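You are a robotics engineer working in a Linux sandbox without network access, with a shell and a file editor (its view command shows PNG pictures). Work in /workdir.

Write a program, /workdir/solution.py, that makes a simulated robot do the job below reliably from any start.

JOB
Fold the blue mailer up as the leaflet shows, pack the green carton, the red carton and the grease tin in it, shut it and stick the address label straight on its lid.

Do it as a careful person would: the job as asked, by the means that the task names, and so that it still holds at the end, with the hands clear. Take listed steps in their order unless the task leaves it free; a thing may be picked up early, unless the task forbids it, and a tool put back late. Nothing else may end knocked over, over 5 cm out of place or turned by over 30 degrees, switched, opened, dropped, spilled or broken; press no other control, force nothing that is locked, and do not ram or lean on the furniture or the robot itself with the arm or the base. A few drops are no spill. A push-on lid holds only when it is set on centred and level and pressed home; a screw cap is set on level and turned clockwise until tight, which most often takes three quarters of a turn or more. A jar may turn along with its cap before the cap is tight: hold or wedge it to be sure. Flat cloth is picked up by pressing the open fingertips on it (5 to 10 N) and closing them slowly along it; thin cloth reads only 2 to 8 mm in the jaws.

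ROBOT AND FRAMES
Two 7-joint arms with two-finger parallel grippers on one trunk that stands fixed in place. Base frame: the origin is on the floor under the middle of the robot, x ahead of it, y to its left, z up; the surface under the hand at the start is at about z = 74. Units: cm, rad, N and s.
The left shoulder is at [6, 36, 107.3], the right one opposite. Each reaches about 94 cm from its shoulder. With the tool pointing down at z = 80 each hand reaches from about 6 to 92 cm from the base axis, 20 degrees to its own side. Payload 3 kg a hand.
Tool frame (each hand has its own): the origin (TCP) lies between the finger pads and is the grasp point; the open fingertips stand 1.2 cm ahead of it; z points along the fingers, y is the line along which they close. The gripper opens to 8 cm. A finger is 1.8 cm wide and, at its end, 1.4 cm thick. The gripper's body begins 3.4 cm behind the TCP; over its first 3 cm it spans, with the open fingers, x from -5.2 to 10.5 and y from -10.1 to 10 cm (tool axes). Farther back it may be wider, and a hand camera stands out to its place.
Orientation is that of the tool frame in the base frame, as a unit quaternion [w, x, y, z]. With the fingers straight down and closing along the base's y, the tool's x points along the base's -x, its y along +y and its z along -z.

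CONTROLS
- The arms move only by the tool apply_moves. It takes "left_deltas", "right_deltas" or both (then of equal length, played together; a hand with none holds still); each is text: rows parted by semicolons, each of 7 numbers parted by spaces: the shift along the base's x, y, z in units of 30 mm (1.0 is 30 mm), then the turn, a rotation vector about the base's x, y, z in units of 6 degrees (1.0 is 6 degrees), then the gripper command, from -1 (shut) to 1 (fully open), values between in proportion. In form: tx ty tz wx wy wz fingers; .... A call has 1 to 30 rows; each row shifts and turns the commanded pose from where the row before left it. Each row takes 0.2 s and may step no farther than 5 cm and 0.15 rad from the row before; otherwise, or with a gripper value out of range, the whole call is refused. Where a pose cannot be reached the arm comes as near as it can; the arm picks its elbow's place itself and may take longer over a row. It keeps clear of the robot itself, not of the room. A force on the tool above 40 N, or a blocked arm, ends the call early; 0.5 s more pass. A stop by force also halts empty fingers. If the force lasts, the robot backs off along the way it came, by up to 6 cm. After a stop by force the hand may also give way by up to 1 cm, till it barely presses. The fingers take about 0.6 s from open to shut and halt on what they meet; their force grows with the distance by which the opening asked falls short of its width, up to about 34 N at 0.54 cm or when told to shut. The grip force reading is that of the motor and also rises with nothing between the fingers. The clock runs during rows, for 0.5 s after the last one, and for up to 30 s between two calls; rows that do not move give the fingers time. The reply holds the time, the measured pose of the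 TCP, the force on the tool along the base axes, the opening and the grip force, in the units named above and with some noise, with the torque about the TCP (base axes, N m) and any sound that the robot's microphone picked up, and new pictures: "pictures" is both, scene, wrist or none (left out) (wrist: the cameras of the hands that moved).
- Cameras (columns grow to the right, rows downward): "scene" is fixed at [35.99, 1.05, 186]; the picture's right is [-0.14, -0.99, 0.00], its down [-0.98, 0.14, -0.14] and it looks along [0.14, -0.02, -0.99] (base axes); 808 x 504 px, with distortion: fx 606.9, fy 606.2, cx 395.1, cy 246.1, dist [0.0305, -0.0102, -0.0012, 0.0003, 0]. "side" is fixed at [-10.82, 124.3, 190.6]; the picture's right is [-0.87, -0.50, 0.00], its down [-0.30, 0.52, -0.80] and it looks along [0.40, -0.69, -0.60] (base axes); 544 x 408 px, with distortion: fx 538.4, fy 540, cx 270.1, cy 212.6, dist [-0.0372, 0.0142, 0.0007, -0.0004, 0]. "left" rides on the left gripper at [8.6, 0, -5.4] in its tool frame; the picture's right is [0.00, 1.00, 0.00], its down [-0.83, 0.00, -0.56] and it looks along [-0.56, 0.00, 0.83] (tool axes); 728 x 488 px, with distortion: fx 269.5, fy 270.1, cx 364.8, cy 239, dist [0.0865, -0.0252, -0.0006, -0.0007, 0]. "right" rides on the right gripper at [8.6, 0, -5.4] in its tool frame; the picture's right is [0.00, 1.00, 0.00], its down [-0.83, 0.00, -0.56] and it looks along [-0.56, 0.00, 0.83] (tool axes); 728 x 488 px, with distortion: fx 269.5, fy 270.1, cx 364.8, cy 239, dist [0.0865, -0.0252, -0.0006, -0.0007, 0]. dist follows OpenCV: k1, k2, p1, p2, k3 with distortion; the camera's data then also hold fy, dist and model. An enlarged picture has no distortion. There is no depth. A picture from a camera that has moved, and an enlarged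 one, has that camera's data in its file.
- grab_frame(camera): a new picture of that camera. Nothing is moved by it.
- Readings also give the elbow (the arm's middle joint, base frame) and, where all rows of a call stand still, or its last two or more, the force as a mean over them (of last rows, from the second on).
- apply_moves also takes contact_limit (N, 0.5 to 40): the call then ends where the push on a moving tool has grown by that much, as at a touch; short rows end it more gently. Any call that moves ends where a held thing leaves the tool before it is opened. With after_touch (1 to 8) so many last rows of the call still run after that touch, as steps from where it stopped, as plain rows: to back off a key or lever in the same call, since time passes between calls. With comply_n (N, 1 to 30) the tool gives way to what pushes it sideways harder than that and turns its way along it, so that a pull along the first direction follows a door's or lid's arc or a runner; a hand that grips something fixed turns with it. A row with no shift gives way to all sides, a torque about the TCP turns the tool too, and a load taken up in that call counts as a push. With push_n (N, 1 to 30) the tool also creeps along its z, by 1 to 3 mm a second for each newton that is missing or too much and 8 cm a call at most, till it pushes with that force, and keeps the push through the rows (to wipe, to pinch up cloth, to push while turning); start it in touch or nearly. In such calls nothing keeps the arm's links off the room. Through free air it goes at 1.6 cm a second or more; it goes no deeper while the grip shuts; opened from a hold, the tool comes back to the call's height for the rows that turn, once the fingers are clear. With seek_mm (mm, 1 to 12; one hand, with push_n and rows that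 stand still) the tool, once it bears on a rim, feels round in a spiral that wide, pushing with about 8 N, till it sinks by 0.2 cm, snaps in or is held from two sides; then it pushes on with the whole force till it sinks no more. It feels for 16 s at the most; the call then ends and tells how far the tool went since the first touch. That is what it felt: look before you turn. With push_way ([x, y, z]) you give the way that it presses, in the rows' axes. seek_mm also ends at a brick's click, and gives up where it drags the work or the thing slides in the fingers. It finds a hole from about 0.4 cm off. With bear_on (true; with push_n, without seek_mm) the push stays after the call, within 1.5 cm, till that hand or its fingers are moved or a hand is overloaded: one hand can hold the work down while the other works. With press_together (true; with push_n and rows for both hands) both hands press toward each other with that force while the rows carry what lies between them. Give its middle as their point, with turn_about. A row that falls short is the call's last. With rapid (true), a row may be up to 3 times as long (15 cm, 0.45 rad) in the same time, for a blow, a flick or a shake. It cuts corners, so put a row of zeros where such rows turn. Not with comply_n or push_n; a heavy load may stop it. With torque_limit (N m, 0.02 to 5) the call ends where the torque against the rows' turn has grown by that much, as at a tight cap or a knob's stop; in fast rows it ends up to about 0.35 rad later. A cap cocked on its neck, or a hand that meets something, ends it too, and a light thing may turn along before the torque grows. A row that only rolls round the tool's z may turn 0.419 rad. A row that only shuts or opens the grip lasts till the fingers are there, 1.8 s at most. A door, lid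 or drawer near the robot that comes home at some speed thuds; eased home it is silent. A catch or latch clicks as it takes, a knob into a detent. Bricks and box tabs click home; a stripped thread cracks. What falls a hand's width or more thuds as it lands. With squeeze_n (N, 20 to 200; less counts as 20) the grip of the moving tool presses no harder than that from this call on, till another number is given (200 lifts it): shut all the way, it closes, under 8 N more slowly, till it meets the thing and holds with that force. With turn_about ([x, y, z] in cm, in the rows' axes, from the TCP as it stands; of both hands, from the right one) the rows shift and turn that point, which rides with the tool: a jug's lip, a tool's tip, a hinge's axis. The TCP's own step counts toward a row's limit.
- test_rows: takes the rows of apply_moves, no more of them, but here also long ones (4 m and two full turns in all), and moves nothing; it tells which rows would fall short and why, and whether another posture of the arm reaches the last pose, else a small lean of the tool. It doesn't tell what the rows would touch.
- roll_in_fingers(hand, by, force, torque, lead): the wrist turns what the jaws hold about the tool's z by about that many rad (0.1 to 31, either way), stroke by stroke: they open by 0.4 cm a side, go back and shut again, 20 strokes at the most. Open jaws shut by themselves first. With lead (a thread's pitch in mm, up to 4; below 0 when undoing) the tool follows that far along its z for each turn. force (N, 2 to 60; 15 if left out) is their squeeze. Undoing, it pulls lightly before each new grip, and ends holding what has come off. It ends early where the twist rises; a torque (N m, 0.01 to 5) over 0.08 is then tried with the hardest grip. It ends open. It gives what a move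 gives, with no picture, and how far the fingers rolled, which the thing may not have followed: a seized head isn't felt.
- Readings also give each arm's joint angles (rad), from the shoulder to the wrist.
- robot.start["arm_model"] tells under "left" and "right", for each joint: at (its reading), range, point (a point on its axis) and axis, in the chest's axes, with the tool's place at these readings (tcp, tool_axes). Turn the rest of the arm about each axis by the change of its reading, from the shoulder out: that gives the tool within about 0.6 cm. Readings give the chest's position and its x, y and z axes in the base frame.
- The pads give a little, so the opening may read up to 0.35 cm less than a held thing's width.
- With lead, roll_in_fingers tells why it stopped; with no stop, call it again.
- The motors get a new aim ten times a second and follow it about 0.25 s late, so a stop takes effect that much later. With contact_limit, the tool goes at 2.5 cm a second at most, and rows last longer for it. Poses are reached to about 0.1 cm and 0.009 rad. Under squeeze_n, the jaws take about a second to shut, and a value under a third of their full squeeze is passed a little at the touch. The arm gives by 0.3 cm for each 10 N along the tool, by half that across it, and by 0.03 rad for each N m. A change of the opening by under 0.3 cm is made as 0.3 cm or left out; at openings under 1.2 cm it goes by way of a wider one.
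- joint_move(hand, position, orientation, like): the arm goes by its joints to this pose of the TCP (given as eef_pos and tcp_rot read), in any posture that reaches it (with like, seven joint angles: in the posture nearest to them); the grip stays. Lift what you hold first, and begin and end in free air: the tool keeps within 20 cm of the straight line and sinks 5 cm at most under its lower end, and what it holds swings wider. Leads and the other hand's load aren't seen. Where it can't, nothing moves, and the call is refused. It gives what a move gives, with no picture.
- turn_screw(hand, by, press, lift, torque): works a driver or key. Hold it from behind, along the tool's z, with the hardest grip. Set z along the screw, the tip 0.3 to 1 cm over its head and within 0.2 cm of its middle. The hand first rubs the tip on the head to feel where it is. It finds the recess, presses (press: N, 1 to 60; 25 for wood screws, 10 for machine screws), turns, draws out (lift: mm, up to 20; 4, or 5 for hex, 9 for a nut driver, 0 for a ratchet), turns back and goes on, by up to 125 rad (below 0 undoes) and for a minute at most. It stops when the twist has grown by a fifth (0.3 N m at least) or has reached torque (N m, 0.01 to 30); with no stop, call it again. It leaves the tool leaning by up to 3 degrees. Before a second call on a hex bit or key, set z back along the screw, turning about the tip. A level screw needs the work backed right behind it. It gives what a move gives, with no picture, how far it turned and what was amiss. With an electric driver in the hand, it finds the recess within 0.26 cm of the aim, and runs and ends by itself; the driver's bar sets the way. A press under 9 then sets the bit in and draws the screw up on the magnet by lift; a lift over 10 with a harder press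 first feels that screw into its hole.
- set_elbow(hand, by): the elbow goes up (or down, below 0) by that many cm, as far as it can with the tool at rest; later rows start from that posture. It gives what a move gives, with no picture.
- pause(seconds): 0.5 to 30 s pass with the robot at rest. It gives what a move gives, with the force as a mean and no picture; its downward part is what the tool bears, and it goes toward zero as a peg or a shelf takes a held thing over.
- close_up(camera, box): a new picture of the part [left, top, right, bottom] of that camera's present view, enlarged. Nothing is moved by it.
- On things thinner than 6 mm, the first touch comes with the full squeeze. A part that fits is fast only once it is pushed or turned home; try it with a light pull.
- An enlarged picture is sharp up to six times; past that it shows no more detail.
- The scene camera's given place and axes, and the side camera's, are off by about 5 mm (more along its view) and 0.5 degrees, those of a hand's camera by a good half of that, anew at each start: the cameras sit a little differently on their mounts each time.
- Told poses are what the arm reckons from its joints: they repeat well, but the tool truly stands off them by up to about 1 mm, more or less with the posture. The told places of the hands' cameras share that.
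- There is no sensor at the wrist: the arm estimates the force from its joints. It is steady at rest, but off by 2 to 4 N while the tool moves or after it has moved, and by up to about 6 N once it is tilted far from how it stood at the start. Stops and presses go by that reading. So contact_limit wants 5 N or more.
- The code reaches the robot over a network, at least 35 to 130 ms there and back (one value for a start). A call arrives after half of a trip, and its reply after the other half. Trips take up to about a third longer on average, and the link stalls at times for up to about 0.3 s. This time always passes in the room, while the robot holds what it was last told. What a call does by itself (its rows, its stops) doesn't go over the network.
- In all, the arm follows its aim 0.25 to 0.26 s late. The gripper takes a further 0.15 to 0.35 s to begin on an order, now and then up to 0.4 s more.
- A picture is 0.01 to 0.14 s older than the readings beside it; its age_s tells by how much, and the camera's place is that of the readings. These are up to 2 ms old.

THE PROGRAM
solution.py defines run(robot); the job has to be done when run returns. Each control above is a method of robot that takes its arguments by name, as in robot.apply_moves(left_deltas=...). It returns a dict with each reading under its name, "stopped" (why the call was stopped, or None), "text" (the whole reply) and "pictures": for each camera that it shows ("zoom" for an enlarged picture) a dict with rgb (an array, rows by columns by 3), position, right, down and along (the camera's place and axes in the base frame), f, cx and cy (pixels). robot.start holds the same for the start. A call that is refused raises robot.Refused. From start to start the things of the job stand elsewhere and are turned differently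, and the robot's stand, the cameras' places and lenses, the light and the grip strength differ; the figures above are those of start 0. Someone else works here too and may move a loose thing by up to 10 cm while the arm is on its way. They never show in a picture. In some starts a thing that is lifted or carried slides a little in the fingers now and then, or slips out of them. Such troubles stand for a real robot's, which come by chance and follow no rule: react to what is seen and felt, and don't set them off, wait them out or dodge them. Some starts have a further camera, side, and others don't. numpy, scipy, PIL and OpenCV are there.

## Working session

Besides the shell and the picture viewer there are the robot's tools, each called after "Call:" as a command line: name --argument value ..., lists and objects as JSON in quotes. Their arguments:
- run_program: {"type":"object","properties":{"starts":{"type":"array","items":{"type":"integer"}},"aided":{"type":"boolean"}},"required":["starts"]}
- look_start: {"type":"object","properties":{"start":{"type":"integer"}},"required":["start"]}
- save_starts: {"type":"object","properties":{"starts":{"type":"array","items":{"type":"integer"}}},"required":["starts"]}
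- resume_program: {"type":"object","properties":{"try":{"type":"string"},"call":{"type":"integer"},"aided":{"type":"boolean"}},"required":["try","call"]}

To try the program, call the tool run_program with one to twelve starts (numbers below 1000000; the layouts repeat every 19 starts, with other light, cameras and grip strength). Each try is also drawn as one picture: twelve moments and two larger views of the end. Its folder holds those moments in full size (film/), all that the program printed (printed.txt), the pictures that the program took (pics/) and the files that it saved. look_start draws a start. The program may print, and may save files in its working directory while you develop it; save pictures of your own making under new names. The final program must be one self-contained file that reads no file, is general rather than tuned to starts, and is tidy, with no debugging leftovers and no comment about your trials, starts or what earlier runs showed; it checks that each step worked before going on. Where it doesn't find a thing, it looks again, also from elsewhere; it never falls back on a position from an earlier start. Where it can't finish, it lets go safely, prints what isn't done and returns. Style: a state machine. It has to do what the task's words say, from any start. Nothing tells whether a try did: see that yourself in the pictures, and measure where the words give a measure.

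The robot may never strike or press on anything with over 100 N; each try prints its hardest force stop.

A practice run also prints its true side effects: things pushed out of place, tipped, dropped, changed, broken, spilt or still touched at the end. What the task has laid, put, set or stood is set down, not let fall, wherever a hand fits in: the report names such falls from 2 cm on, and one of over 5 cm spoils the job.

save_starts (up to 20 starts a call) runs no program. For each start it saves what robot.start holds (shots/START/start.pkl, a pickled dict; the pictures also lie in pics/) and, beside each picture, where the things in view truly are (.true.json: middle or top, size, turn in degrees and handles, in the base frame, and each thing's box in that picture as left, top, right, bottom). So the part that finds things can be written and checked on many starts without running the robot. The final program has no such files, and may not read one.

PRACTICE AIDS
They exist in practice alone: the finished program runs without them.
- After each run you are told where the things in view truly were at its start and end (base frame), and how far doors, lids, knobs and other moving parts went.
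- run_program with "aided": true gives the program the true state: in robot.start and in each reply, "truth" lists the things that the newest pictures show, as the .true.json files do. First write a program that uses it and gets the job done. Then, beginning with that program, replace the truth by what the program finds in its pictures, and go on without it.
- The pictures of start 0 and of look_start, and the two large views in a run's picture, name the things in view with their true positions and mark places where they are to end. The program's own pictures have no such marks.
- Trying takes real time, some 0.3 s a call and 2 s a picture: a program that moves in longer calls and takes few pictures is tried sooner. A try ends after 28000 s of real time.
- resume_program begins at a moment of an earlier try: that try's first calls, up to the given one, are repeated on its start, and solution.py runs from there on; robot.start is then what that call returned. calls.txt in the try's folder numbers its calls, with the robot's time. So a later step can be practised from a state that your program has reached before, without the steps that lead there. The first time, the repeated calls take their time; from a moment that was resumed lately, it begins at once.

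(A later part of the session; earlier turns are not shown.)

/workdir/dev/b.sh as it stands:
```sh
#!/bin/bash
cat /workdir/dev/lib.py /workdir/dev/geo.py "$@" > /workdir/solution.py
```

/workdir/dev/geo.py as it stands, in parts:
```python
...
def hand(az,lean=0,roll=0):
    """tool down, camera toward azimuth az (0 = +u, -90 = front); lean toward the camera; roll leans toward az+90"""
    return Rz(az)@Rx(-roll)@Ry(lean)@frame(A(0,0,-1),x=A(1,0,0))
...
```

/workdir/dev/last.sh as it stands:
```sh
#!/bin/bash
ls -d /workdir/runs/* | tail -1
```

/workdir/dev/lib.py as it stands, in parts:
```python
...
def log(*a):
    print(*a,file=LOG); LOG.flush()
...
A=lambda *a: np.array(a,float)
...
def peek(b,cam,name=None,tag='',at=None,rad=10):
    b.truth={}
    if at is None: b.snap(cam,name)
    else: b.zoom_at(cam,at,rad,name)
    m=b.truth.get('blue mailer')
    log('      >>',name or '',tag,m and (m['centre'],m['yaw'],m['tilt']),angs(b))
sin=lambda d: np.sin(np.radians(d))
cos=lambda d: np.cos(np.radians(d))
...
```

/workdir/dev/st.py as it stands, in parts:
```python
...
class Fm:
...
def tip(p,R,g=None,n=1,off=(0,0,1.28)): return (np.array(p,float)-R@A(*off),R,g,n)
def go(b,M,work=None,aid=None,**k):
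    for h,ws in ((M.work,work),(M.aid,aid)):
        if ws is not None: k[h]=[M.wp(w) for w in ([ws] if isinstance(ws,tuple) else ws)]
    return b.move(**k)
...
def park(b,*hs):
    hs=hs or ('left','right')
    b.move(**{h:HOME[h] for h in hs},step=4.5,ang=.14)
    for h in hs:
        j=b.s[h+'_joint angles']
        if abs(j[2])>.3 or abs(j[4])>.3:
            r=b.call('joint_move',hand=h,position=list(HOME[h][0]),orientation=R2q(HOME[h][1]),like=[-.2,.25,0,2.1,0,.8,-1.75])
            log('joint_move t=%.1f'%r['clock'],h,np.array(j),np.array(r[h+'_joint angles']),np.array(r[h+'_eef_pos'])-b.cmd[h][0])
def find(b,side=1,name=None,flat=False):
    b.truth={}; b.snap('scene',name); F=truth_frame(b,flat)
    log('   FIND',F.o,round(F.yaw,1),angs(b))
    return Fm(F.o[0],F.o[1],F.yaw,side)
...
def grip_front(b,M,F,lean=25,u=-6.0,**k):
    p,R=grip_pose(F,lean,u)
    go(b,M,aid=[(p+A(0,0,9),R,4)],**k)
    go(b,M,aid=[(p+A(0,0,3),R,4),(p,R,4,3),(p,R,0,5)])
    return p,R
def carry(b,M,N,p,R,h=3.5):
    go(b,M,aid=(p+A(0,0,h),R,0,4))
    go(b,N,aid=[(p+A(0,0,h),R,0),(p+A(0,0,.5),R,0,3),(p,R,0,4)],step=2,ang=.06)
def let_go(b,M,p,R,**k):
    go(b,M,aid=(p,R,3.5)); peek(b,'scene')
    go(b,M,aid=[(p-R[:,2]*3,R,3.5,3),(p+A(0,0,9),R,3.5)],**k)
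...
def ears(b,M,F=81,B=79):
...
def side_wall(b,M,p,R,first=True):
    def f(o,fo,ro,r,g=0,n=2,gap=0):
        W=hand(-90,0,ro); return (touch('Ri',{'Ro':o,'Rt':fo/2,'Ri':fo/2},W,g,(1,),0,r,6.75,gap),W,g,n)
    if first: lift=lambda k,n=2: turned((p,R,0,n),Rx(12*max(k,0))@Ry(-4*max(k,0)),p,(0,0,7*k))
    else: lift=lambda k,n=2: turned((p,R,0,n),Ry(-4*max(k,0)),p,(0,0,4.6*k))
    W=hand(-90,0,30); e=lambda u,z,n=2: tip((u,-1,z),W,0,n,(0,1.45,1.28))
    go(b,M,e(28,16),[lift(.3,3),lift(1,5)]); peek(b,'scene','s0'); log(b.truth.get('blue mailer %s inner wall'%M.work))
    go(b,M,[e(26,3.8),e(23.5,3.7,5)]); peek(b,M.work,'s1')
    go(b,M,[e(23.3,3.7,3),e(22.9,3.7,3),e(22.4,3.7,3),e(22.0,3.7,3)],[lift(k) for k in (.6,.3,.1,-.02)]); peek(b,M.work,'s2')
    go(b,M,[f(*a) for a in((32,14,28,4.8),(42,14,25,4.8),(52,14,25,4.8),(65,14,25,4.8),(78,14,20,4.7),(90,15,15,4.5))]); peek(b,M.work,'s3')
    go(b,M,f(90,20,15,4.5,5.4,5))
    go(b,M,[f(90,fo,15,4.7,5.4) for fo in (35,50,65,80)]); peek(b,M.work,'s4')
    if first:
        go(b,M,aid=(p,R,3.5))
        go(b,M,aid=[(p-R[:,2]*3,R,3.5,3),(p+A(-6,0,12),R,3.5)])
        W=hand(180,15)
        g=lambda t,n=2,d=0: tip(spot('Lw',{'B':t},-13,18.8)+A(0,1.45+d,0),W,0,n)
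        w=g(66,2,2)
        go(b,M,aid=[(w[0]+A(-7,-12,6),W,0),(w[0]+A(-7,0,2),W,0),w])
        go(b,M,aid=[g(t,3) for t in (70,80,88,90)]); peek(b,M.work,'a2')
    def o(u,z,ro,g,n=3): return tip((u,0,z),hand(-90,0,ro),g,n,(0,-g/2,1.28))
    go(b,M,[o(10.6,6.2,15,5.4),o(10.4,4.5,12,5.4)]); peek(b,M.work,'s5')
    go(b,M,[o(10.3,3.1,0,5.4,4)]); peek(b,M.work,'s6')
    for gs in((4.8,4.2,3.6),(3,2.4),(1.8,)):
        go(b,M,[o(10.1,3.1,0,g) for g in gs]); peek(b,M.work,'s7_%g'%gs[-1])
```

```bash
cd /workdir; grep -v '^#.* e0\.[0-2].* F-\?[0-5],-\?[0-5],-\?[0-5] o[0-9.]* el[-0-9,]* $' $(dev/last.sh)/log.txt | cut -c1-200
```

```text
   FIND [45.95  2.74 74.  ] -72.7 
need 7.040835119239796
#4 t=10.7 | l e0.12 F0,0,3 o0.00 el26,30 | r e0.17 F-1,0,6 o0.00 el30,-26 
[np.float64(0.01000511773283791), np.float64(0.09000255779518057)]
   FIND [39.33  0.68 74.  ] -72.7 
#8 t=28.8 | r e0.78 F-4,-5,22 o7.99 el28,-25 
      >>   ([39.5, 0.8, 74.1], -73.0, 0) F=42.6
#11 t=39.3 | l e0.57 F2,1,13 o0.00 el-8,10 
      >>   ([39.5, 0.8, 74.1], -73.0, 0) F=145.6 LF=-23.1 RF=-23.1
      >>  rest ([39.4, 0.7, 74.1], -73.0, 0) F=87.6 LF=-13.3 RF=-13.3
joint_move t=66.5 left [-0.62  0.19  0.45  2.1  -0.1   0.88 -1.68] [-0.12  0.17 -0.06  2.1   0.02  0.87 -1.76] [-0.01  0.    0.02]
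   FIND [39.4  0.7 74. ] -73.0 
      >>   ([48.0, 2.8, 74.2], -90.0, 0) F=86.3 LF=-13.3 RF=-13.3
   FIND [48.    2.83 74.  ] -90.0 
#32 t=103.1 | r e0.79 F-6,-3,19 o2.97 el33,-27 
      >> L  ([52.9, 2.9, 79.8], -90.0, 82) B=81.5 F=59.4 Ro=1.5 lid=0.5 RB=0.5 LF=-13.3 RF=-13.3 Rw=0.5
      >> Lrest  ([48.0, 2.7, 74.2], -90.0, 0) B=37.2 F=86.8 Ro=0.5 LF=-13.3 RF=-13.3 Rw=0.5
      >>   ([47.9, 2.7, 74.1], -90.0, 0) B=41.8 F=87 LF=-13.2 Rw=0.5
#45 t=143.4 | l e0.77 F-4,4,19 o7.96 el26,32 
#46 t=144.2 | l e0.81 F-4,4,21 o7.96 el26,32 
      >> held2  ([47.7, 2.7, 74.2], -90.0, 0) LF=-13.2 Rw=0.5
      >>   ([47.7, 2.7, 74.2], -91.0, 0) Li=0.6 Lt=-0.5 lid=8.6 tuck=4.1 LF=-13.2 Rw=0.5
      >>   ([47.7, 2.7, 74.2], -91.0, 0) Li=0.6 lid=7.7 tuck=3.2 LF=-13.2 Rw=0.5
      >>   ([47.7, 2.7, 74.2], -91.0, 0) F=87 Li=0.6 Lt=-0.5 lid=12.5 tuck=3.3 LB=-1.4 LF=-13.2 Rw=0.5
      >> over  ([47.7, 2.7, 74.2], -91.0, 0) F=87 Li=0.6 Lt=-0.5 lid=11.6 tuck=3.3 LB=-2.8 LF=-13.2 Rw=0.5
      >> rest  ([47.7, 2.7, 74.1], -91.0, 0) F=86.9 Li=0.5 Lt=-0.5 lid=1.3 LB=-1.2 LF=-13.2 Rw=0.5
   FIND [47.7  2.7 74. ] -91.0 Li=0.5 Lt=-0.5 LB=-1.2 Rw=0.5
      >>   ([58.5, 2.8, 74.2], -90.0, 0) B=73.4 F=88.9 lid=0.9 RB=-1.2 LF=-13.2 RF=-13.2 Rw=0.5
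      >> e0  ([58.5, 2.7, 74.2], -90.0, 0) B=72.5 F=88.8 Lt=-0.5 LB=-1.2 RB=-1.2 RF=-13.2
      >> e2  ([58.5, 2.7, 74.2], -90.0, 0) B=70.6 F=88.7 Li=0.5 Lt=-0.5 LB=140.2 LF=-13.2 RF=-13.2
      >> e3  ([58.4, 2.7, 74.2], -90.0, 0) F=88.8 Li=0.5 Lt=-0.5 LB=79.8 LF=-13.2 RF=-13.2
      >> e4  ([58.4, 2.7, 74.2], -90.0, 0) B=68.4 F=89 Li=0.5 Lt=-0.5 LB=79.7 LF=132.2 RF=-13.2
      >> e5  ([58.5, 2.7, 74.2], -90.0, 0) B=68.9 F=88.9 Li=0.5 Lt=-0.5 RB=-1.2 LF=76.4 RF=-13.2
      >> s0  ([58.9, 3.3, 79.3], -89.0, 25) B=68.8 F=52.2 Ro=0.8 Li=0.5 Lt=-0.5 RB=-1.2 LF=76.4 RF=-13.2
{'name': 'blue mailer left inner wall', 'centre': [58.5, 24.1, 80.7], 'handles': [[58.4, 26.7, 80.8]], 'moves': 'turns', 'axis': [0.9, 0.05, -0.42], 'pivot': [58.5, 20.7, 80.4], 'now': 0.5, 'shut_open
      >> s1  ([58.9, 3.2, 79.2], -89.0, 26) B=68.8 F=52.2 Lo=0.5 Ro=0.8 Li=0.5 Lt=-0.5 LF=76.4 RF=-13.2
      >> s2  ([58.7, 2.6, 74.2], -91.0, 0) B=68.4 F=88.3 Lo=11.4 Ro=0.7 Li=10.6 Lt=11.2 LF=76.3 RF=-13.2
      >> s3  ([58.5, 2.7, 74.2], -90.0, 0) F=88.4 Lo=89.4 Ro=0.5 Li=5.9 Lt=8.5 LB=89.2 LF=89.5 RF=-13.2
      >> s4  ([58.5, 2.7, 74.1], -90.0, 0) B=68.6 F=88.6 Lo=90.3 Ro=0.5 Li=15.3 Lt=59.9 LB=97.8 LF=90 RF=-13.2
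      >> a2  ([58.4, 2.6, 74.1], -91.0, 0) F=89.6 Lo=89.4 Li=11 Lt=65 lid=1.9 LB=89.5 RB=-1.1 LF=89.5 Rw=1.6
      >> s5  ([58.3, 2.6, 74.1], -91.0, 0) B=88.5 F=89.2 Lo=85 Li=26.1 Lt=87.2 LB=89 RB=-1.1 LF=89.1 Rw=1.6
      >> s6  ([58.4, 2.7, 74.1], -92.0, 0) B=88.5 F=89.2 Lo=89.8 Li=34.7 Lt=98.6 LB=89.5 RB=-1.1 LF=89.5 Rw=1.5
      >> s7_3.6  ([58.3, 2.7, 74.1], -92.0, 0) B=88.5 F=89.2 Lo=89.8 Li=48.7 Lt=98.7 LB=89.5 RB=-1.1 LF=89.5 Rw=1.5
      >> s7_2.4  ([58.4, 2.8, 74.1], -91.0, 0) B=88.5 F=89.2 Lo=89.6 Li=61.1 Lt=98.5 LB=89.5 RB=-1.1 LF=89.5 Rw=1.6
      >> s7_1.8  ([58.5, 2.9, 74.2], -91.0, 0) B=89.4 F=89.1 Lo=89.2 Li=72.5 Lt=91.6 LB=89.5 RB=-1.1 LF=89.5 Rw=1.7
#104 t=258.1 | l e0.31 F-1,-2,5 o1.73 el23,17 
      >>  shut grip 25.0 ([58.5, 3.0, 74.1], -91.0, 0) B=89.6 F=89.1 Lo=89.3 Li=84.2 Lt=83.1 LB=89.5 RB=-1.1 LF=89.5 Rw=1.6
#106 t=262.8 | l e1.39 F-10,1,31 o1.69 el23,17 
      >>  down grip 23.2 ([58.5, 3.0, 74.1], -91.0, 0) B=89.8 F=89 Lo=89.9 Li=87.7 Lt=80.3 LB=89.5 RB=-1.1 LF=89.5 Rw=1.6
#108 t=264.6 | l e0.41 F0,-2,8 o1.69 el23,17 
      >>  open grip 15.0 ([58.5, 3.0, 74.1], -91.0, 0) B=89.7 F=89 Lo=89.2 Li=87.5 Lt=80.9 LB=89.5 RB=-1.1 LF=89.5 Rw=1.5
#110 t=266.9 | l e0.48 F-1,-1,0 o5.00 el23,17 
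      >>  open grip 0.2 ([58.5, 3.1, 74.1], -91.0, 0) B=89.6 F=88.9 Lo=87.6 Li=75.3 Lt=72.3 LB=89.3 RB=-1.1 LF=89.3 Rw=1.5
      >> s9  ([58.5, 3.1, 74.1], -91.0, 0) B=89.6 F=88.9 Lo=87.6 Li=75.3 Lt=72.3 LB=89.3 RB=-1.1 LF=89.3 Rw=1.5
```

```bash
cd /workdir; cat > dev/e24.py <<'EOF'
def main(b):
    b.strict=False
    M=Fm(58.5,2.74,-90,-1); b.g['left']=1.8
    def o(u,z,ro,g,n=3,w=1.0): return tip((u,0,z),hand(-90,0,ro),g,n,(0,w/2,1.28))
    def sh(r,t): peek(b,M.work,None,'%s grip %.1f'%(t,r['left_grip_force']))
    sh(go(b,M,o(10.05,3.2,0,0,3,1.5)),'shut')
    for ro in (3,6,9,12,6,0,-4,-8,-12,-16,0):
        sh(go(b,M,o(10.05,3.2,ro,0,3,b.s['left_opening'])),'roll %d'%ro)
    sh(go(b,M,o(10.05,3.2,0,1.5,3)),'open')
    sh(go(b,M,o(10.05,3.2,0,5,5)),'open')
    peek(b,M.work,'s9')
EOF
dev/b.sh dev/st.py dev/e24.py; tail -12 runs/062_start0/calls.txt
```

```text
101 253.3 s grab_frame
102 255.0 s apply_moves
103 255.1 s grab_frame
104 258.1 s apply_moves
105 258.2 s grab_frame
106 262.8 s apply_moves
107 262.9 s grab_frame
108 264.6 s apply_moves
109 264.7 s grab_frame
110 266.9 s apply_moves
111 267.0 s grab_frame
112 267.1 s grab_frame
```

Call:
resume_program --try "062_start0" --call 103 --aided true

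```text
start 0: the program ran to its end; ended at 276 s after 29 calls; force stops 0; side effects: none; picture: runs/063_start0/film.png
truly, at the start (base frame, cm): blue mailer middle [46.0, 2.7, 74.1], turned -73.0 degrees; green carton middle [63.1, 35.1, 75.6], turned -100.0 degrees; blue mailer inside top [46.3, 2.9, 74.3], turned -73.0 degrees; red carton middle [55.4, 36.4, 75.6], turned -100.0 degrees; grease tin middle [47.9, 37.7, 75.6], turned -100.0 degrees; address label middle [48.1, -36.6, 81.5], turned -85.0 degrees; order board middle [55.2, 36.4, 74.4], turned -100.0 degrees; blue mailer left inner wall middle [39.8, 22.6, 74.1], turned to 0.0 degrees (shut 90.0, open 0.0); blue mailer left wall top middle [40.9, 19.0, 74.1], turned to 0.0 degrees (shut 90.0, open 0.0); blue mailer left back ear middle [50.9, 16.9, 74.1], turned to 0.0 degrees (shut 90.0, open 0.0); blue mailer left outer wall middle [42.0, 15.4, 74.1], turned to -0.0 degrees (shut 90.0, open 0.0); blue mailer left lid wing middle [59.8, 18.9, 74.1], turned to 0.0 degrees (shut 90.0, open 0.0); blue mailer right back ear middle [58.1, -6.1, 74.1], turned to 0.0 degrees (shut 90.0, open 0.0); blue mailer right wall top middle [51.0, -13.6, 74.1], turned to 0.0 degrees (shut 90.0, open 0.0); blue mailer right outer wall middle [49.9, -10.0, 74.1], turned to -0.0 degrees (shut 90.0, open 0.0); blue mailer right inner wall middle [52.2, -17.1, 74.1], turned to 0.0 degrees (shut 90.0, open 0.0)
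truly, at the end (base frame, cm): blue mailer middle [58.7, 5.0, 74.1], turned -87.0 degrees; green carton middle [63.1, 35.1, 75.6], turned -100.0 degrees; blue mailer inside top [59.1, 5.0, 74.3], turned -87.0 degrees; red carton middle [55.4, 36.4, 75.6], turned -100.0 degrees; grease tin middle [47.9, 37.7, 75.6], turned -100.0 degrees; address label middle [48.1, -36.6, 81.5], turned -85.0 degrees; blue mailer left inner wall middle [58.2, 14.1, 77.7], turned to 89.0 degrees (shut 90.0, open 0.0); blue mailer left outer wall middle [58.2, 14.9, 77.6], turned to 89.6 degrees (shut 90.0, open 0.0); blue mailer left wall top middle [58.2, 14.5, 81.1], turned to 90.4 degrees (shut 90.0, open 0.0); blue mailer left back ear middle [61.4, 14.7, 77.5], turned to 89.5 degrees (shut 90.0, open 0.0); blue mailer left front ear middle [54.9, 14.3, 77.6], turned to 89.5 degrees (shut 90.0, open 0.0); blue mailer right lid wing middle [65.2, -5.9, 86.5], turned to 1.4 degrees (shut 90.0, open 0.0); blue mailer back wall middle [64.4, 5.3, 77.6], turned to 88.5 degrees (shut 90.0, open 0.0); blue mailer front wall middle [52.9, 4.7, 77.6], turned to 87.9 degrees (shut 90.0, open 0.0); blue mailer left lid wing middle [64.0, 16.6, 86.5], turned to 0.1 degrees (shut 90.0, open 0.0); blue mailer right back ear middle [65.2, -6.6, 77.5], turned to -1.1 degrees (shut 90.0, open 0.0)
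truly, parts that move: blue mailer left inner wall turns from 90 (shut) to 0 (open) degrees: 0 at the start, 0 to 108.4 on the way, 89 at the end; blue mailer left wall top turns from 90 (shut) to 0 (open) degrees: 0 at the start, -0.5 to 98.7 on the way, 90.4 at the end; blue mailer left back ear turns from 90 (shut) to 0 (open) degrees: 0 at the start, -2.8 to 140.3 on the way, 89.5 at the end; blue mailer left outer wall turns from 90 (shut) to 0 (open) degrees: -0 at the start, -0.2 to 90.4 on the way, 89.6 at the end; blue mailer left lid wing turns from 90 (shut) to 0 (open) degrees: 0 at the start, 0 to 0.1 on the way, 0.1 at the end; blue mailer right back ear turns from 90 (shut) to 0 (open) degrees: 0 at the start, -1.2 to 0.5 on the way, -1.1 at the end; blue mailer right wall top turns from 90 (shut) to 0 (open) degrees: 0 at the start, 0 to 0 on the way, 0 at the end; blue mailer right outer wall turns from 90 (shut) to 0 (open) degrees: -0 at the start, -0 to 1.5 on the way, 0.5 at the end
```

```bash
cd /workdir; cat $(dev/last.sh)/log.txt | cut -c1-200
```

```text
#1 t=256.3 | l e0.12 F0,-2,3 o1.78 el23,17 
      >>  shut grip 32.0 ([58.6, 4.4, 74.2], -90.0, 0) B=88.6 F=89.1 Lo=90.3 Li=84 Lt=82.3 LB=89.8 RB=-1.1 LF=89.8 Rw=1.8
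#3 t=258.1 | l e0.18 F0,0,5 o1.12 el23,18 
      >>  roll 3 grip 34.0 ([58.6, 4.3, 74.1], -90.0, 0) B=88.6 F=89 Lo=89.7 Li=105.5 Lt=70.3 LB=89.5 RB=-1.1 LF=89.5 Rw=1.7
#5 t=259.4 | l e0.32 F-2,3,6 o0.92 el24,19 
      >>  roll 6 grip 34.2 ([58.6, 4.0, 74.7], -90.0, 3) B=87.2 F=86.7 Lo=89.9 Li=108.4 Lt=71.7 LB=89.5 RB=-1.1 LF=89.5 Rw=3.8
#7 t=260.6 | l e0.23 F0,3,6 o0.90 el24,20 
      >>  roll 9 grip 34.0 ([58.7, 3.6, 75.4], -90.0, 7) B=87.2 F=86.7 Lo=89.9 Li=107.6 Lt=72.6 LB=89.5 RB=-1.1 LF=89.5 Rw=1.1
#9 t=261.9 | l e0.27 F-1,3,7 o0.92 el25,20 
      >>  roll 12 grip 34.0 ([58.7, 3.5, 75.9], -90.0, 11) B=87.2 F=86.7 Lo=89.9 Li=107.4 Lt=72.7 LB=89.5 RB=-1.1 LF=89.5 Rw=1.1
#11 t=263.2 | l e0.16 F-2,3,4 o0.92 el24,19 
      >>  roll 6 grip 34.0 ([58.7, 3.5, 75.2], -90.0, 6) B=87.2 F=86.7 Lo=90.2 Li=106.3 Lt=73.8 LB=89.8 RB=-1.1 LF=89.8 Rw=1.1
#13 t=264.5 | l e0.18 F0,4,0 o1.01 el23,18  heard: click, click
      >>  roll 0 grip 34.6 ([58.8, 3.5, 75.2], -89.0, 6) B=87.2 F=86.7 Lo=90.4 Li=100.3 Lt=80 LB=90 RB=-1.1 LF=90 Rw=2.8
#15 t=265.8 | l e0.12 F-1,4,2 o1.12 el23,16 
      >>  roll -4 grip 34.3 ([58.8, 3.5, 75.1], -89.0, 6) B=87.3 F=86.8 Lo=90.4 Li=96.4 Lt=84 LB=90 RB=-1.1 LF=90 Rw=2.5
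#17 t=267.1 | l e0.16 F-1,3,0 o1.24 el22,15 
      >>  roll -8 grip 33.8 ([58.8, 3.5, 75.1], -89.0, 5) B=87.3 F=86.8 Lo=90.4 Li=91.5 Lt=88.9 LB=90 RB=-1.1 LF=90 Rw=2.7
#19 t=268.3 | l e0.19 F0,3,1 o1.37 el21,14 
      >>  roll -12 grip 33.5 ([58.9, 3.6, 75.2], -89.0, 5) B=87.4 F=86.8 Lo=90.4 Li=86.3 Lt=94.1 LB=90 RB=-1.1 LF=90 Rw=3.1
#21 t=269.6 | l e0.22 F1,4,2 o1.51 el21,13 
      >>  roll -16 grip 34.3 ([59.0, 3.6, 75.2], -89.0, 5) B=87.4 F=86.9 Lo=90.4 Li=86.3 Lt=94.1 LB=90 RB=-1.1 LF=90 Rw=3.8
#23 t=271.5 | l e0.07 F-1,3,0 o1.03 el23,17 
      >>  roll 0 grip 31.6 ([58.8, 3.8, 75.1], -89.0, 5) B=87.4 F=86.9 Lo=90.3 Li=88.9 Lt=91.5 LB=90 RB=-1.1 LF=90 Rw=2.1
#25 t=273.2 | l e0.18 F0,3,0 o1.55 el23,17 
      >>  open grip 0.6 ([58.8, 3.7, 75.1], -89.0, 5) B=88.3 F=87.8 Lo=89.7 Li=89 Lt=90.4 LB=89.5 RB=-1.1 LF=89.5 Rw=1.7
#27 t=275.3 | l e0.15 F1,0,-1 o5.04 el23,17 
      >>  open grip 0.1 ([58.7, 5.0, 74.1], -87.0, 0) B=88.5 F=87.9 Lo=89.6 Li=89 Lt=90.4 LB=89.5 RB=-1.1 LF=89.5 Rw=1.4
      >> s9  ([58.7, 5.0, 74.1], -87.0, 0) B=88.5 F=87.9 Lo=89.6 Li=89 Lt=90.4 LB=89.5 RB=-1.1 LF=89.5 Rw=1.4
```

```bash
cd /workdir; python3 - <<'EOF'
s=open('dev/st.py').read()
i=s.index("    for gs in((4.8,4.2,3.6),(3,2.4),(1.8,)):")
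s=s[:i]+'''    go(b,M,[o(10.1,3.2,0,g) for g in (4.6,3.8,3,2.2)]); peek(b,M.work,'s7')
    lock(b,M)
def lock(b,M):
    sh=lambda t: peek(b,M.work,None,t)
    def o(ro,w,g=0,n=3): return tip((10.0,0,3.2+2.2*(ro<0)),hand(-90,0,ro),g,n,(0,-w/2,1.28-2.2*(ro<0)))
    go(b,M,o(0,1.6)); sh('shut')
    for ro in (3,5,7,9):
        go(b,M,o(ro,1.0)); sh('roll %d'%ro)
        if b.s[M.work+'_opening']<1.0: break
    go(b,M,[o(0,.92)]+[o(-ro,(.92+2.2*sin(ro))/cos(ro)) for ro in (5,10,15)]); sh('in')
    go(b,M,o(-15,1.5,3.2)); sh('open')
    go(b,M,[tip((9.5,0,4.5),hand(-90),4.5,3),tip((10,-2,14),hand(-90),4.5)]); sh('up')
'''
open('dev/st.py','w').write(s)
EOF
cat > dev/e26.py <<'EOF'
def main(b):
    M=Fm(58.5,2.74,-90,-1); b.g['left']=2.4
    lock(b,M)
    go(b,M,aid=[(A(-20,8,22),hand(180),0)])
    park(b); N=find(b,1,'f1')
    p,R=grip_front(b,N,89,15,-5.5)
    M=Fm(58.5,16,-90,1); carry(b,N,M,p,R,1.5); peek(b,'scene')
    ears(b,M,89,84)
    side_wall(b,M,p,R,False)
    let_go(b,M,p,R); park(b); find(b,1,'f2')
EOF
dev/b.sh dev/st.py dev/e26.py; cat > dev/lg.sh <<'EOF'
#!/bin/bash
grep -v '^#[0-9]* t=[0-9.]* \(| [lr] e0\.[0-2][0-9] F-\?[0-5],-\?[0-5],-\?[0-5] o[0-9.]* el[-0-9,]* \)*$' ${1:-$(dev/last.sh)}/log.txt | cut -c1-${2:-190}
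EOF
chmod +x dev/lg.sh
```

```text
(no output)
```

Call:
resume_program --try "062_start0" --call 101 --aided true

```text
start 0: the program ran to its end; ended at 365 s after 70 calls; force stops 0; side effects: none; picture: runs/064_start0/film.png
truly, at the start (base frame, cm): blue mailer middle [46.0, 2.7, 74.1], turned -73.0 degrees; green carton middle [63.1, 35.1, 75.6], turned -100.0 degrees; blue mailer inside top [46.3, 2.9, 74.3], turned -73.0 degrees; red carton middle [55.4, 36.4, 75.6], turned -100.0 degrees; grease tin middle [47.9, 37.7, 75.6], turned -100.0 degrees; address label middle [48.1, -36.6, 81.5], turned -85.0 degrees; order board middle [55.2, 36.4, 74.4], turned -100.0 degrees; blue mailer left inner wall middle [39.8, 22.6, 74.1], turned to 0.0 degrees (shut 90.0, open 0.0); blue mailer left wall top middle [40.9, 19.0, 74.1], turned to 0.0 degrees (shut 90.0, open 0.0); blue mailer left back ear middle [50.9, 16.9, 74.1], turned to 0.0 degrees (shut 90.0, open 0.0); blue mailer left outer wall middle [42.0, 15.4, 74.1], turned to -0.0 degrees (shut 90.0, open 0.0); blue mailer left lid wing middle [59.8, 18.9, 74.1], turned to 0.0 degrees (shut 90.0, open 0.0); blue mailer right back ear middle [58.1, -6.1, 74.1], turned to 0.0 degrees (shut 90.0, open 0.0); blue mailer right wall top middle [51.0, -13.6, 74.1], turned to 0.0 degrees (shut 90.0, open 0.0); blue mailer right outer wall middle [49.9, -10.0, 74.1], turned to -0.0 degrees (shut 90.0, open 0.0); blue mailer right inner wall middle [52.2, -17.1, 74.1], turned to 0.0 degrees (shut 90.0, open 0.0)
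truly, at the end (base frame, cm): blue mailer middle [58.4, 16.1, 74.1], turned -90.0 degrees; green carton middle [63.1, 35.1, 75.6], turned -100.0 degrees; blue mailer inside top [58.8, 16.1, 74.3], turned -90.0 degrees; red carton middle [55.4, 36.4, 75.6], turned -100.0 degrees; grease tin middle [47.9, 37.7, 75.6], turned -100.0 degrees; address label middle [48.1, -36.6, 81.5], turned -85.0 degrees; blue mailer left lid wing middle [64.6, 27.3, 86.5], turned to 0.1 degrees (shut 90.0, open 0.0); label feeder middle [52.4, -36.2, 77.7], turned -85.0 degrees; orange towel middle [64.8, 56.0, 75.9], its own corners [[61.8, 51.2, 74.3], [56.2, 59.6, 74.3], [59.7, 60.9, 78.0], [77.1, 47.5, 74.3]], 36% lying open; teal swim shirt middle [68.7, -57.9, 77.2], its own corners (two of the hem, then the upper outer ends) [[76.6, -57.5, 74.1], [69.4, -58.3, 74.1], [63.8, -48.1, 74.1], [74.2, -65.6, 74.1]], the middle of its top edge [60.3, -55.7, 74.5], 21% lying open; order board middle [55.2, 36.4, 74.4], turned -100.0 degrees; blue mailer left wall top middle [58.4, 25.6, 81.0], turned to 92.8 degrees (shut 90.0, open 0.0); blue mailer left outer wall middle [58.4, 25.9, 77.6], turned to 89.6 degrees (shut 90.0, open 0.0); blue mailer left back ear middle [61.7, 25.6, 77.6], turned to 89.5 degrees (shut 90.0, open 0.0); blue mailer left inner wall middle [58.4, 25.2, 77.6], turned to 86.6 degrees (shut 90.0, open 0.0); blue mailer left front ear middle [55.3, 25.6, 77.5], turned to 89.5 degrees (shut 90.0, open 0.0)
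truly, parts that move: blue mailer left inner wall turns from 90 (shut) to 0 (open) degrees: 0 at the start, 0 to 107.9 on the way, 86.6 at the end; blue mailer left wall top turns from 90 (shut) to 0 (open) degrees: 0 at the start, -0.5 to 98.7 on the way, 92.8 at the end; blue mailer left back ear turns from 90 (shut) to 0 (open) degrees: 0 at the start, -2.8 to 140.3 on the way, 89.5 at the end; blue mailer left outer wall turns from 90 (shut) to 0 (open) degrees: -0 at the start, -0.2 to 90.4 on the way, 89.6 at the end; blue mailer left lid wing turns from 90 (shut) to 0 (open) degrees: 0 at the start, 0 to 0.1 on the way, 0.1 at the end; blue mailer right back ear turns from 90 (shut) to 0 (open) degrees: 0 at the start, -1.2 to 104.7 on the way, 60 at the end; blue mailer right wall top turns from 90 (shut) to 0 (open) degrees: 0 at the start, 0 to 22.1 on the way, 22.1 at the end; blue mailer right outer wall turns from 90 (shut) to 0 (open) degrees: -0 at the start, -1.5 to 8.7 on the way, 0.2 at the end
```

```bash
cd /workdir; dev/lg.sh
```

```text
      >>  shut ([58.5, 2.9, 74.2], -91.0, 0) B=89.5 F=89.1 Lo=90 Li=78.4 Lt=86.5 LB=89.6 RB=-1.1 LF=89.6 Rw=1.7
      >>  roll 3 ([58.5, 2.9, 74.2], -90.0, 0) B=90 F=89.1 Lo=89.4 Li=99.8 Lt=73.2 LB=89.5 RB=-1.1 LF=89.5 Rw=1.7
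      >>  roll 5 ([58.6, 2.9, 74.3], -90.0, 1) B=90 F=89 Lo=89.7 Li=106.4 Lt=69.9 LB=89.5 RB=-1.1 LF=89.5 Rw=2.3
      >>  roll 7 ([58.6, 2.8, 74.6], -90.0, 3) B=90.1 F=89 Lo=89.8 Li=107.9 Lt=69.6 LB=89.5 RB=-1.1 LF=89.5 Rw=4.3
      >>  roll 9 ([58.5, 2.5, 75.4], -90.0, 7) B=90.2 F=89 Lo=89.9 Li=106.6 Lt=73.5 LB=89.5 RB=-1.1 LF=89.5 Rw=5.4
#11 t=264.3 | l e0.21 F-1,0,4 o1.28 el21,13  heard: click, click
      >>  in ([58.6, 2.8, 74.2], -90.0, 0) B=90.8 F=89 Lo=90.4 Li=86.3 Lt=94.1 LB=89.9 RB=-1.1 LF=89.9 Rw=1.5
      >>  open ([58.6, 2.8, 74.1], -90.0, 0) B=90.8 F=89 Lo=89.6 Li=86.4 Lt=93 LB=89.5 RB=-1.1 LF=89.5 Rw=1.5
      >>  up ([58.6, 2.8, 74.1], -90.0, 0) Lo=89.6 Li=86.4 Lt=93 lid=1.5 tuck=1.1 LB=89.5 RB=-1.1 LF=89.5 Rw=1.5
joint_move t=275.4 left [ 0.55  0.22 -0.75  2.1   0.19  0.88 -1.88] [-0.11  0.17 -0.07  2.1   0.02  0.87 -1.76] [0.04 0.06 0.01]
   FIND [58.6   2.78 74.  ] -90.0 Lo=89.6 Lt=93 LB=89.5 Rw=1.5
      >>   ([58.5, 16.0, 74.1], -90.0, 0) B=90.8 F=89.2 Lo=89.6 Li=86.4 Lt=93 lid=1 LB=89.5 LF=89.5
      >> e0  ([58.5, 16.0, 74.2], -90.0, 0) B=90.8 F=89.3 Lo=89.6 Li=86.4 Lt=93 lid=1 LB=89.5 RB=-1.1 LF=89.5 Rw=1.5
#28 t=297.6 | r e0.37 F0,-8,2 o7.96 el24,-14 
      >> e2  ([59.5, 17.4, 74.4], -79.0, 2) F=89.9 Lo=89.6 Li=86.4 Lt=93 RB=104.2 LF=89.5 RF=-13.1
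      >> e3  ([58.5, 16.0, 74.3], -90.0, 1) F=89.3 Lo=89.6 Li=86.4 Lt=93 LB=89.5 LF=89.5 RF=-13.1 Rw=13.2
      >> e4  ([58.5, 16.0, 74.3], -90.0, 1) F=89.3 Lo=89.6 Li=86.4 Lt=93 RB=60 LF=89.5 RF=134.4
      >> e5  ([58.5, 16.0, 74.3], -90.0, 1) B=88.1 F=89.3 Lo=89.6 Li=86.5 Lt=92.9 lid=-1.4 LB=89.5 LF=89.5 Rw=13.2
      >> s0  ([58.5, 15.6, 79.2], -90.0, 5) B=88.1 F=89.3 Lo=89.6 Li=86.5 Lt=92.9 lid=-1.4 LB=89.5 LF=89.5
{'name': 'blue mailer right inner wall', 'centre': [58.5, -5.1, 81.0], 'handles': [[58.5, -7.8, 81.3]], 'moves': 'turns', 'axis': [-1.0, 0.0, 0.0], 'pivot': [58.5, -1.8, 80.7], 'now': -0.0, 
      >> s1  ([58.5, 15.7, 79.2], -90.0, 5) B=88.1 F=89.3 Lo=89.6 Ro=1.3 Li=86.5 Lt=92.9 LB=89.5 LF=89.5
      >> s2  ([58.5, 16.1, 74.2], -90.0, 0) B=88.1 F=89.3 Lo=89.6 Ro=8.7 Li=86.5 Ri=10.6 Lt=92.9 Rt=11.3 LB=89.5 RB=60 LF=89.5
      >> s3  ([58.5, 16.0, 74.3], -90.0, 1) F=89.3 Lo=89.6 Li=86.5 Lt=92.9 lid=-1.1 LB=89.5 RB=60 LF=89.5 RF=78 Rw=13.2
      >> s4  ([58.5, 16.0, 74.3], -90.0, 1) F=89.3 Lo=89.6 Ro=-1.4 Li=86.5 Lt=92.9 LB=89.5 RB=60 LF=89.5 RF=78 Rw=13.2
#49 t=338.5 | r e0.80 F1,0,14 o5.36 el27,-19 
      >> s5  ([58.4, 16.1, 74.1], -90.0, 0) F=90.7 Lo=89.6 Li=86.5 Lt=92.9 LB=89.5 RB=60 LF=89.5 RF=80.7 Rw=13.2
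#51 t=340.6 | r e0.45 F0,0,-2 o5.42 el30,-20 
      >> s6  ([58.4, 16.1, 74.3], -90.0, 1) B=87.7 F=91.1 Lo=89.6 Li=86.6 Lt=92.8 Rt=22.1 LB=89.5 RB=60 LF=89.5 RF=81.6
      >> s7  ([58.4, 16.1, 74.3], -90.0, 1) F=90.8 Lo=89.6 Li=86.6 Lt=92.8 Rt=22.1 LB=89.5 RB=60 LF=89.5 RF=84.3 Rw=13.1
      >>  shut ([58.4, 16.1, 74.3], -90.0, 1) F=90.5 Lo=89.6 Li=86.6 Lt=92.8 Rt=22.1 LB=89.5 RB=60 LF=89.5 RF=92.9 Rw=12
      >>  roll 3 ([58.4, 16.0, 74.2], -90.0, 1) F=90 Lo=89.6 Li=86.6 Lt=92.8 Rt=22.1 LB=89.5 RB=60 LF=89.5 RF=89.4 Rw=10.6
      >>  in ([58.4, 16.0, 74.2], -90.0, 0) F=89.9 Lo=89.6 Li=86.6 Lt=92.8 Rt=22.1 LB=89.5 RB=60 LF=89.5 RF=90.6 Rw=10.6
      >>  open ([58.5, 16.1, 74.2], -90.0, 1) F=89.9 Lo=89.6 Li=86.6 Lt=92.8 Rt=22.1 LB=89.5 RB=60 LF=89.5 RF=78.1 Rw=10.6
      >>  up ([58.5, 16.1, 74.2], -90.0, 1) B=87.8 F=89.9 Lo=89.6 Li=86.6 Lt=92.8 LB=89.5 RB=60 LF=89.5 RF=78 Rw=10.6
      >>   ([58.4, 16.1, 74.1], -90.0, 0) B=87.9 F=89.9 Lo=89.6 Li=86.6 Lt=92.8 LB=89.5 RB=60 LF=89.5 RF=78 Rw=10.7
joint_move t=364.5 right [-1.45  0.75  1.44  2.05 -0.84  1.14 -1.19] [-0.14  0.17 -0.04  2.1   0.01  0.87 -1.75] [0.03 0.02 0.06]
   FIND [58.4  16.09 74.  ] -90.0 Lo=89.6 Li=86.6 Lt=92.8 LB=89.5 LF=89.5
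```

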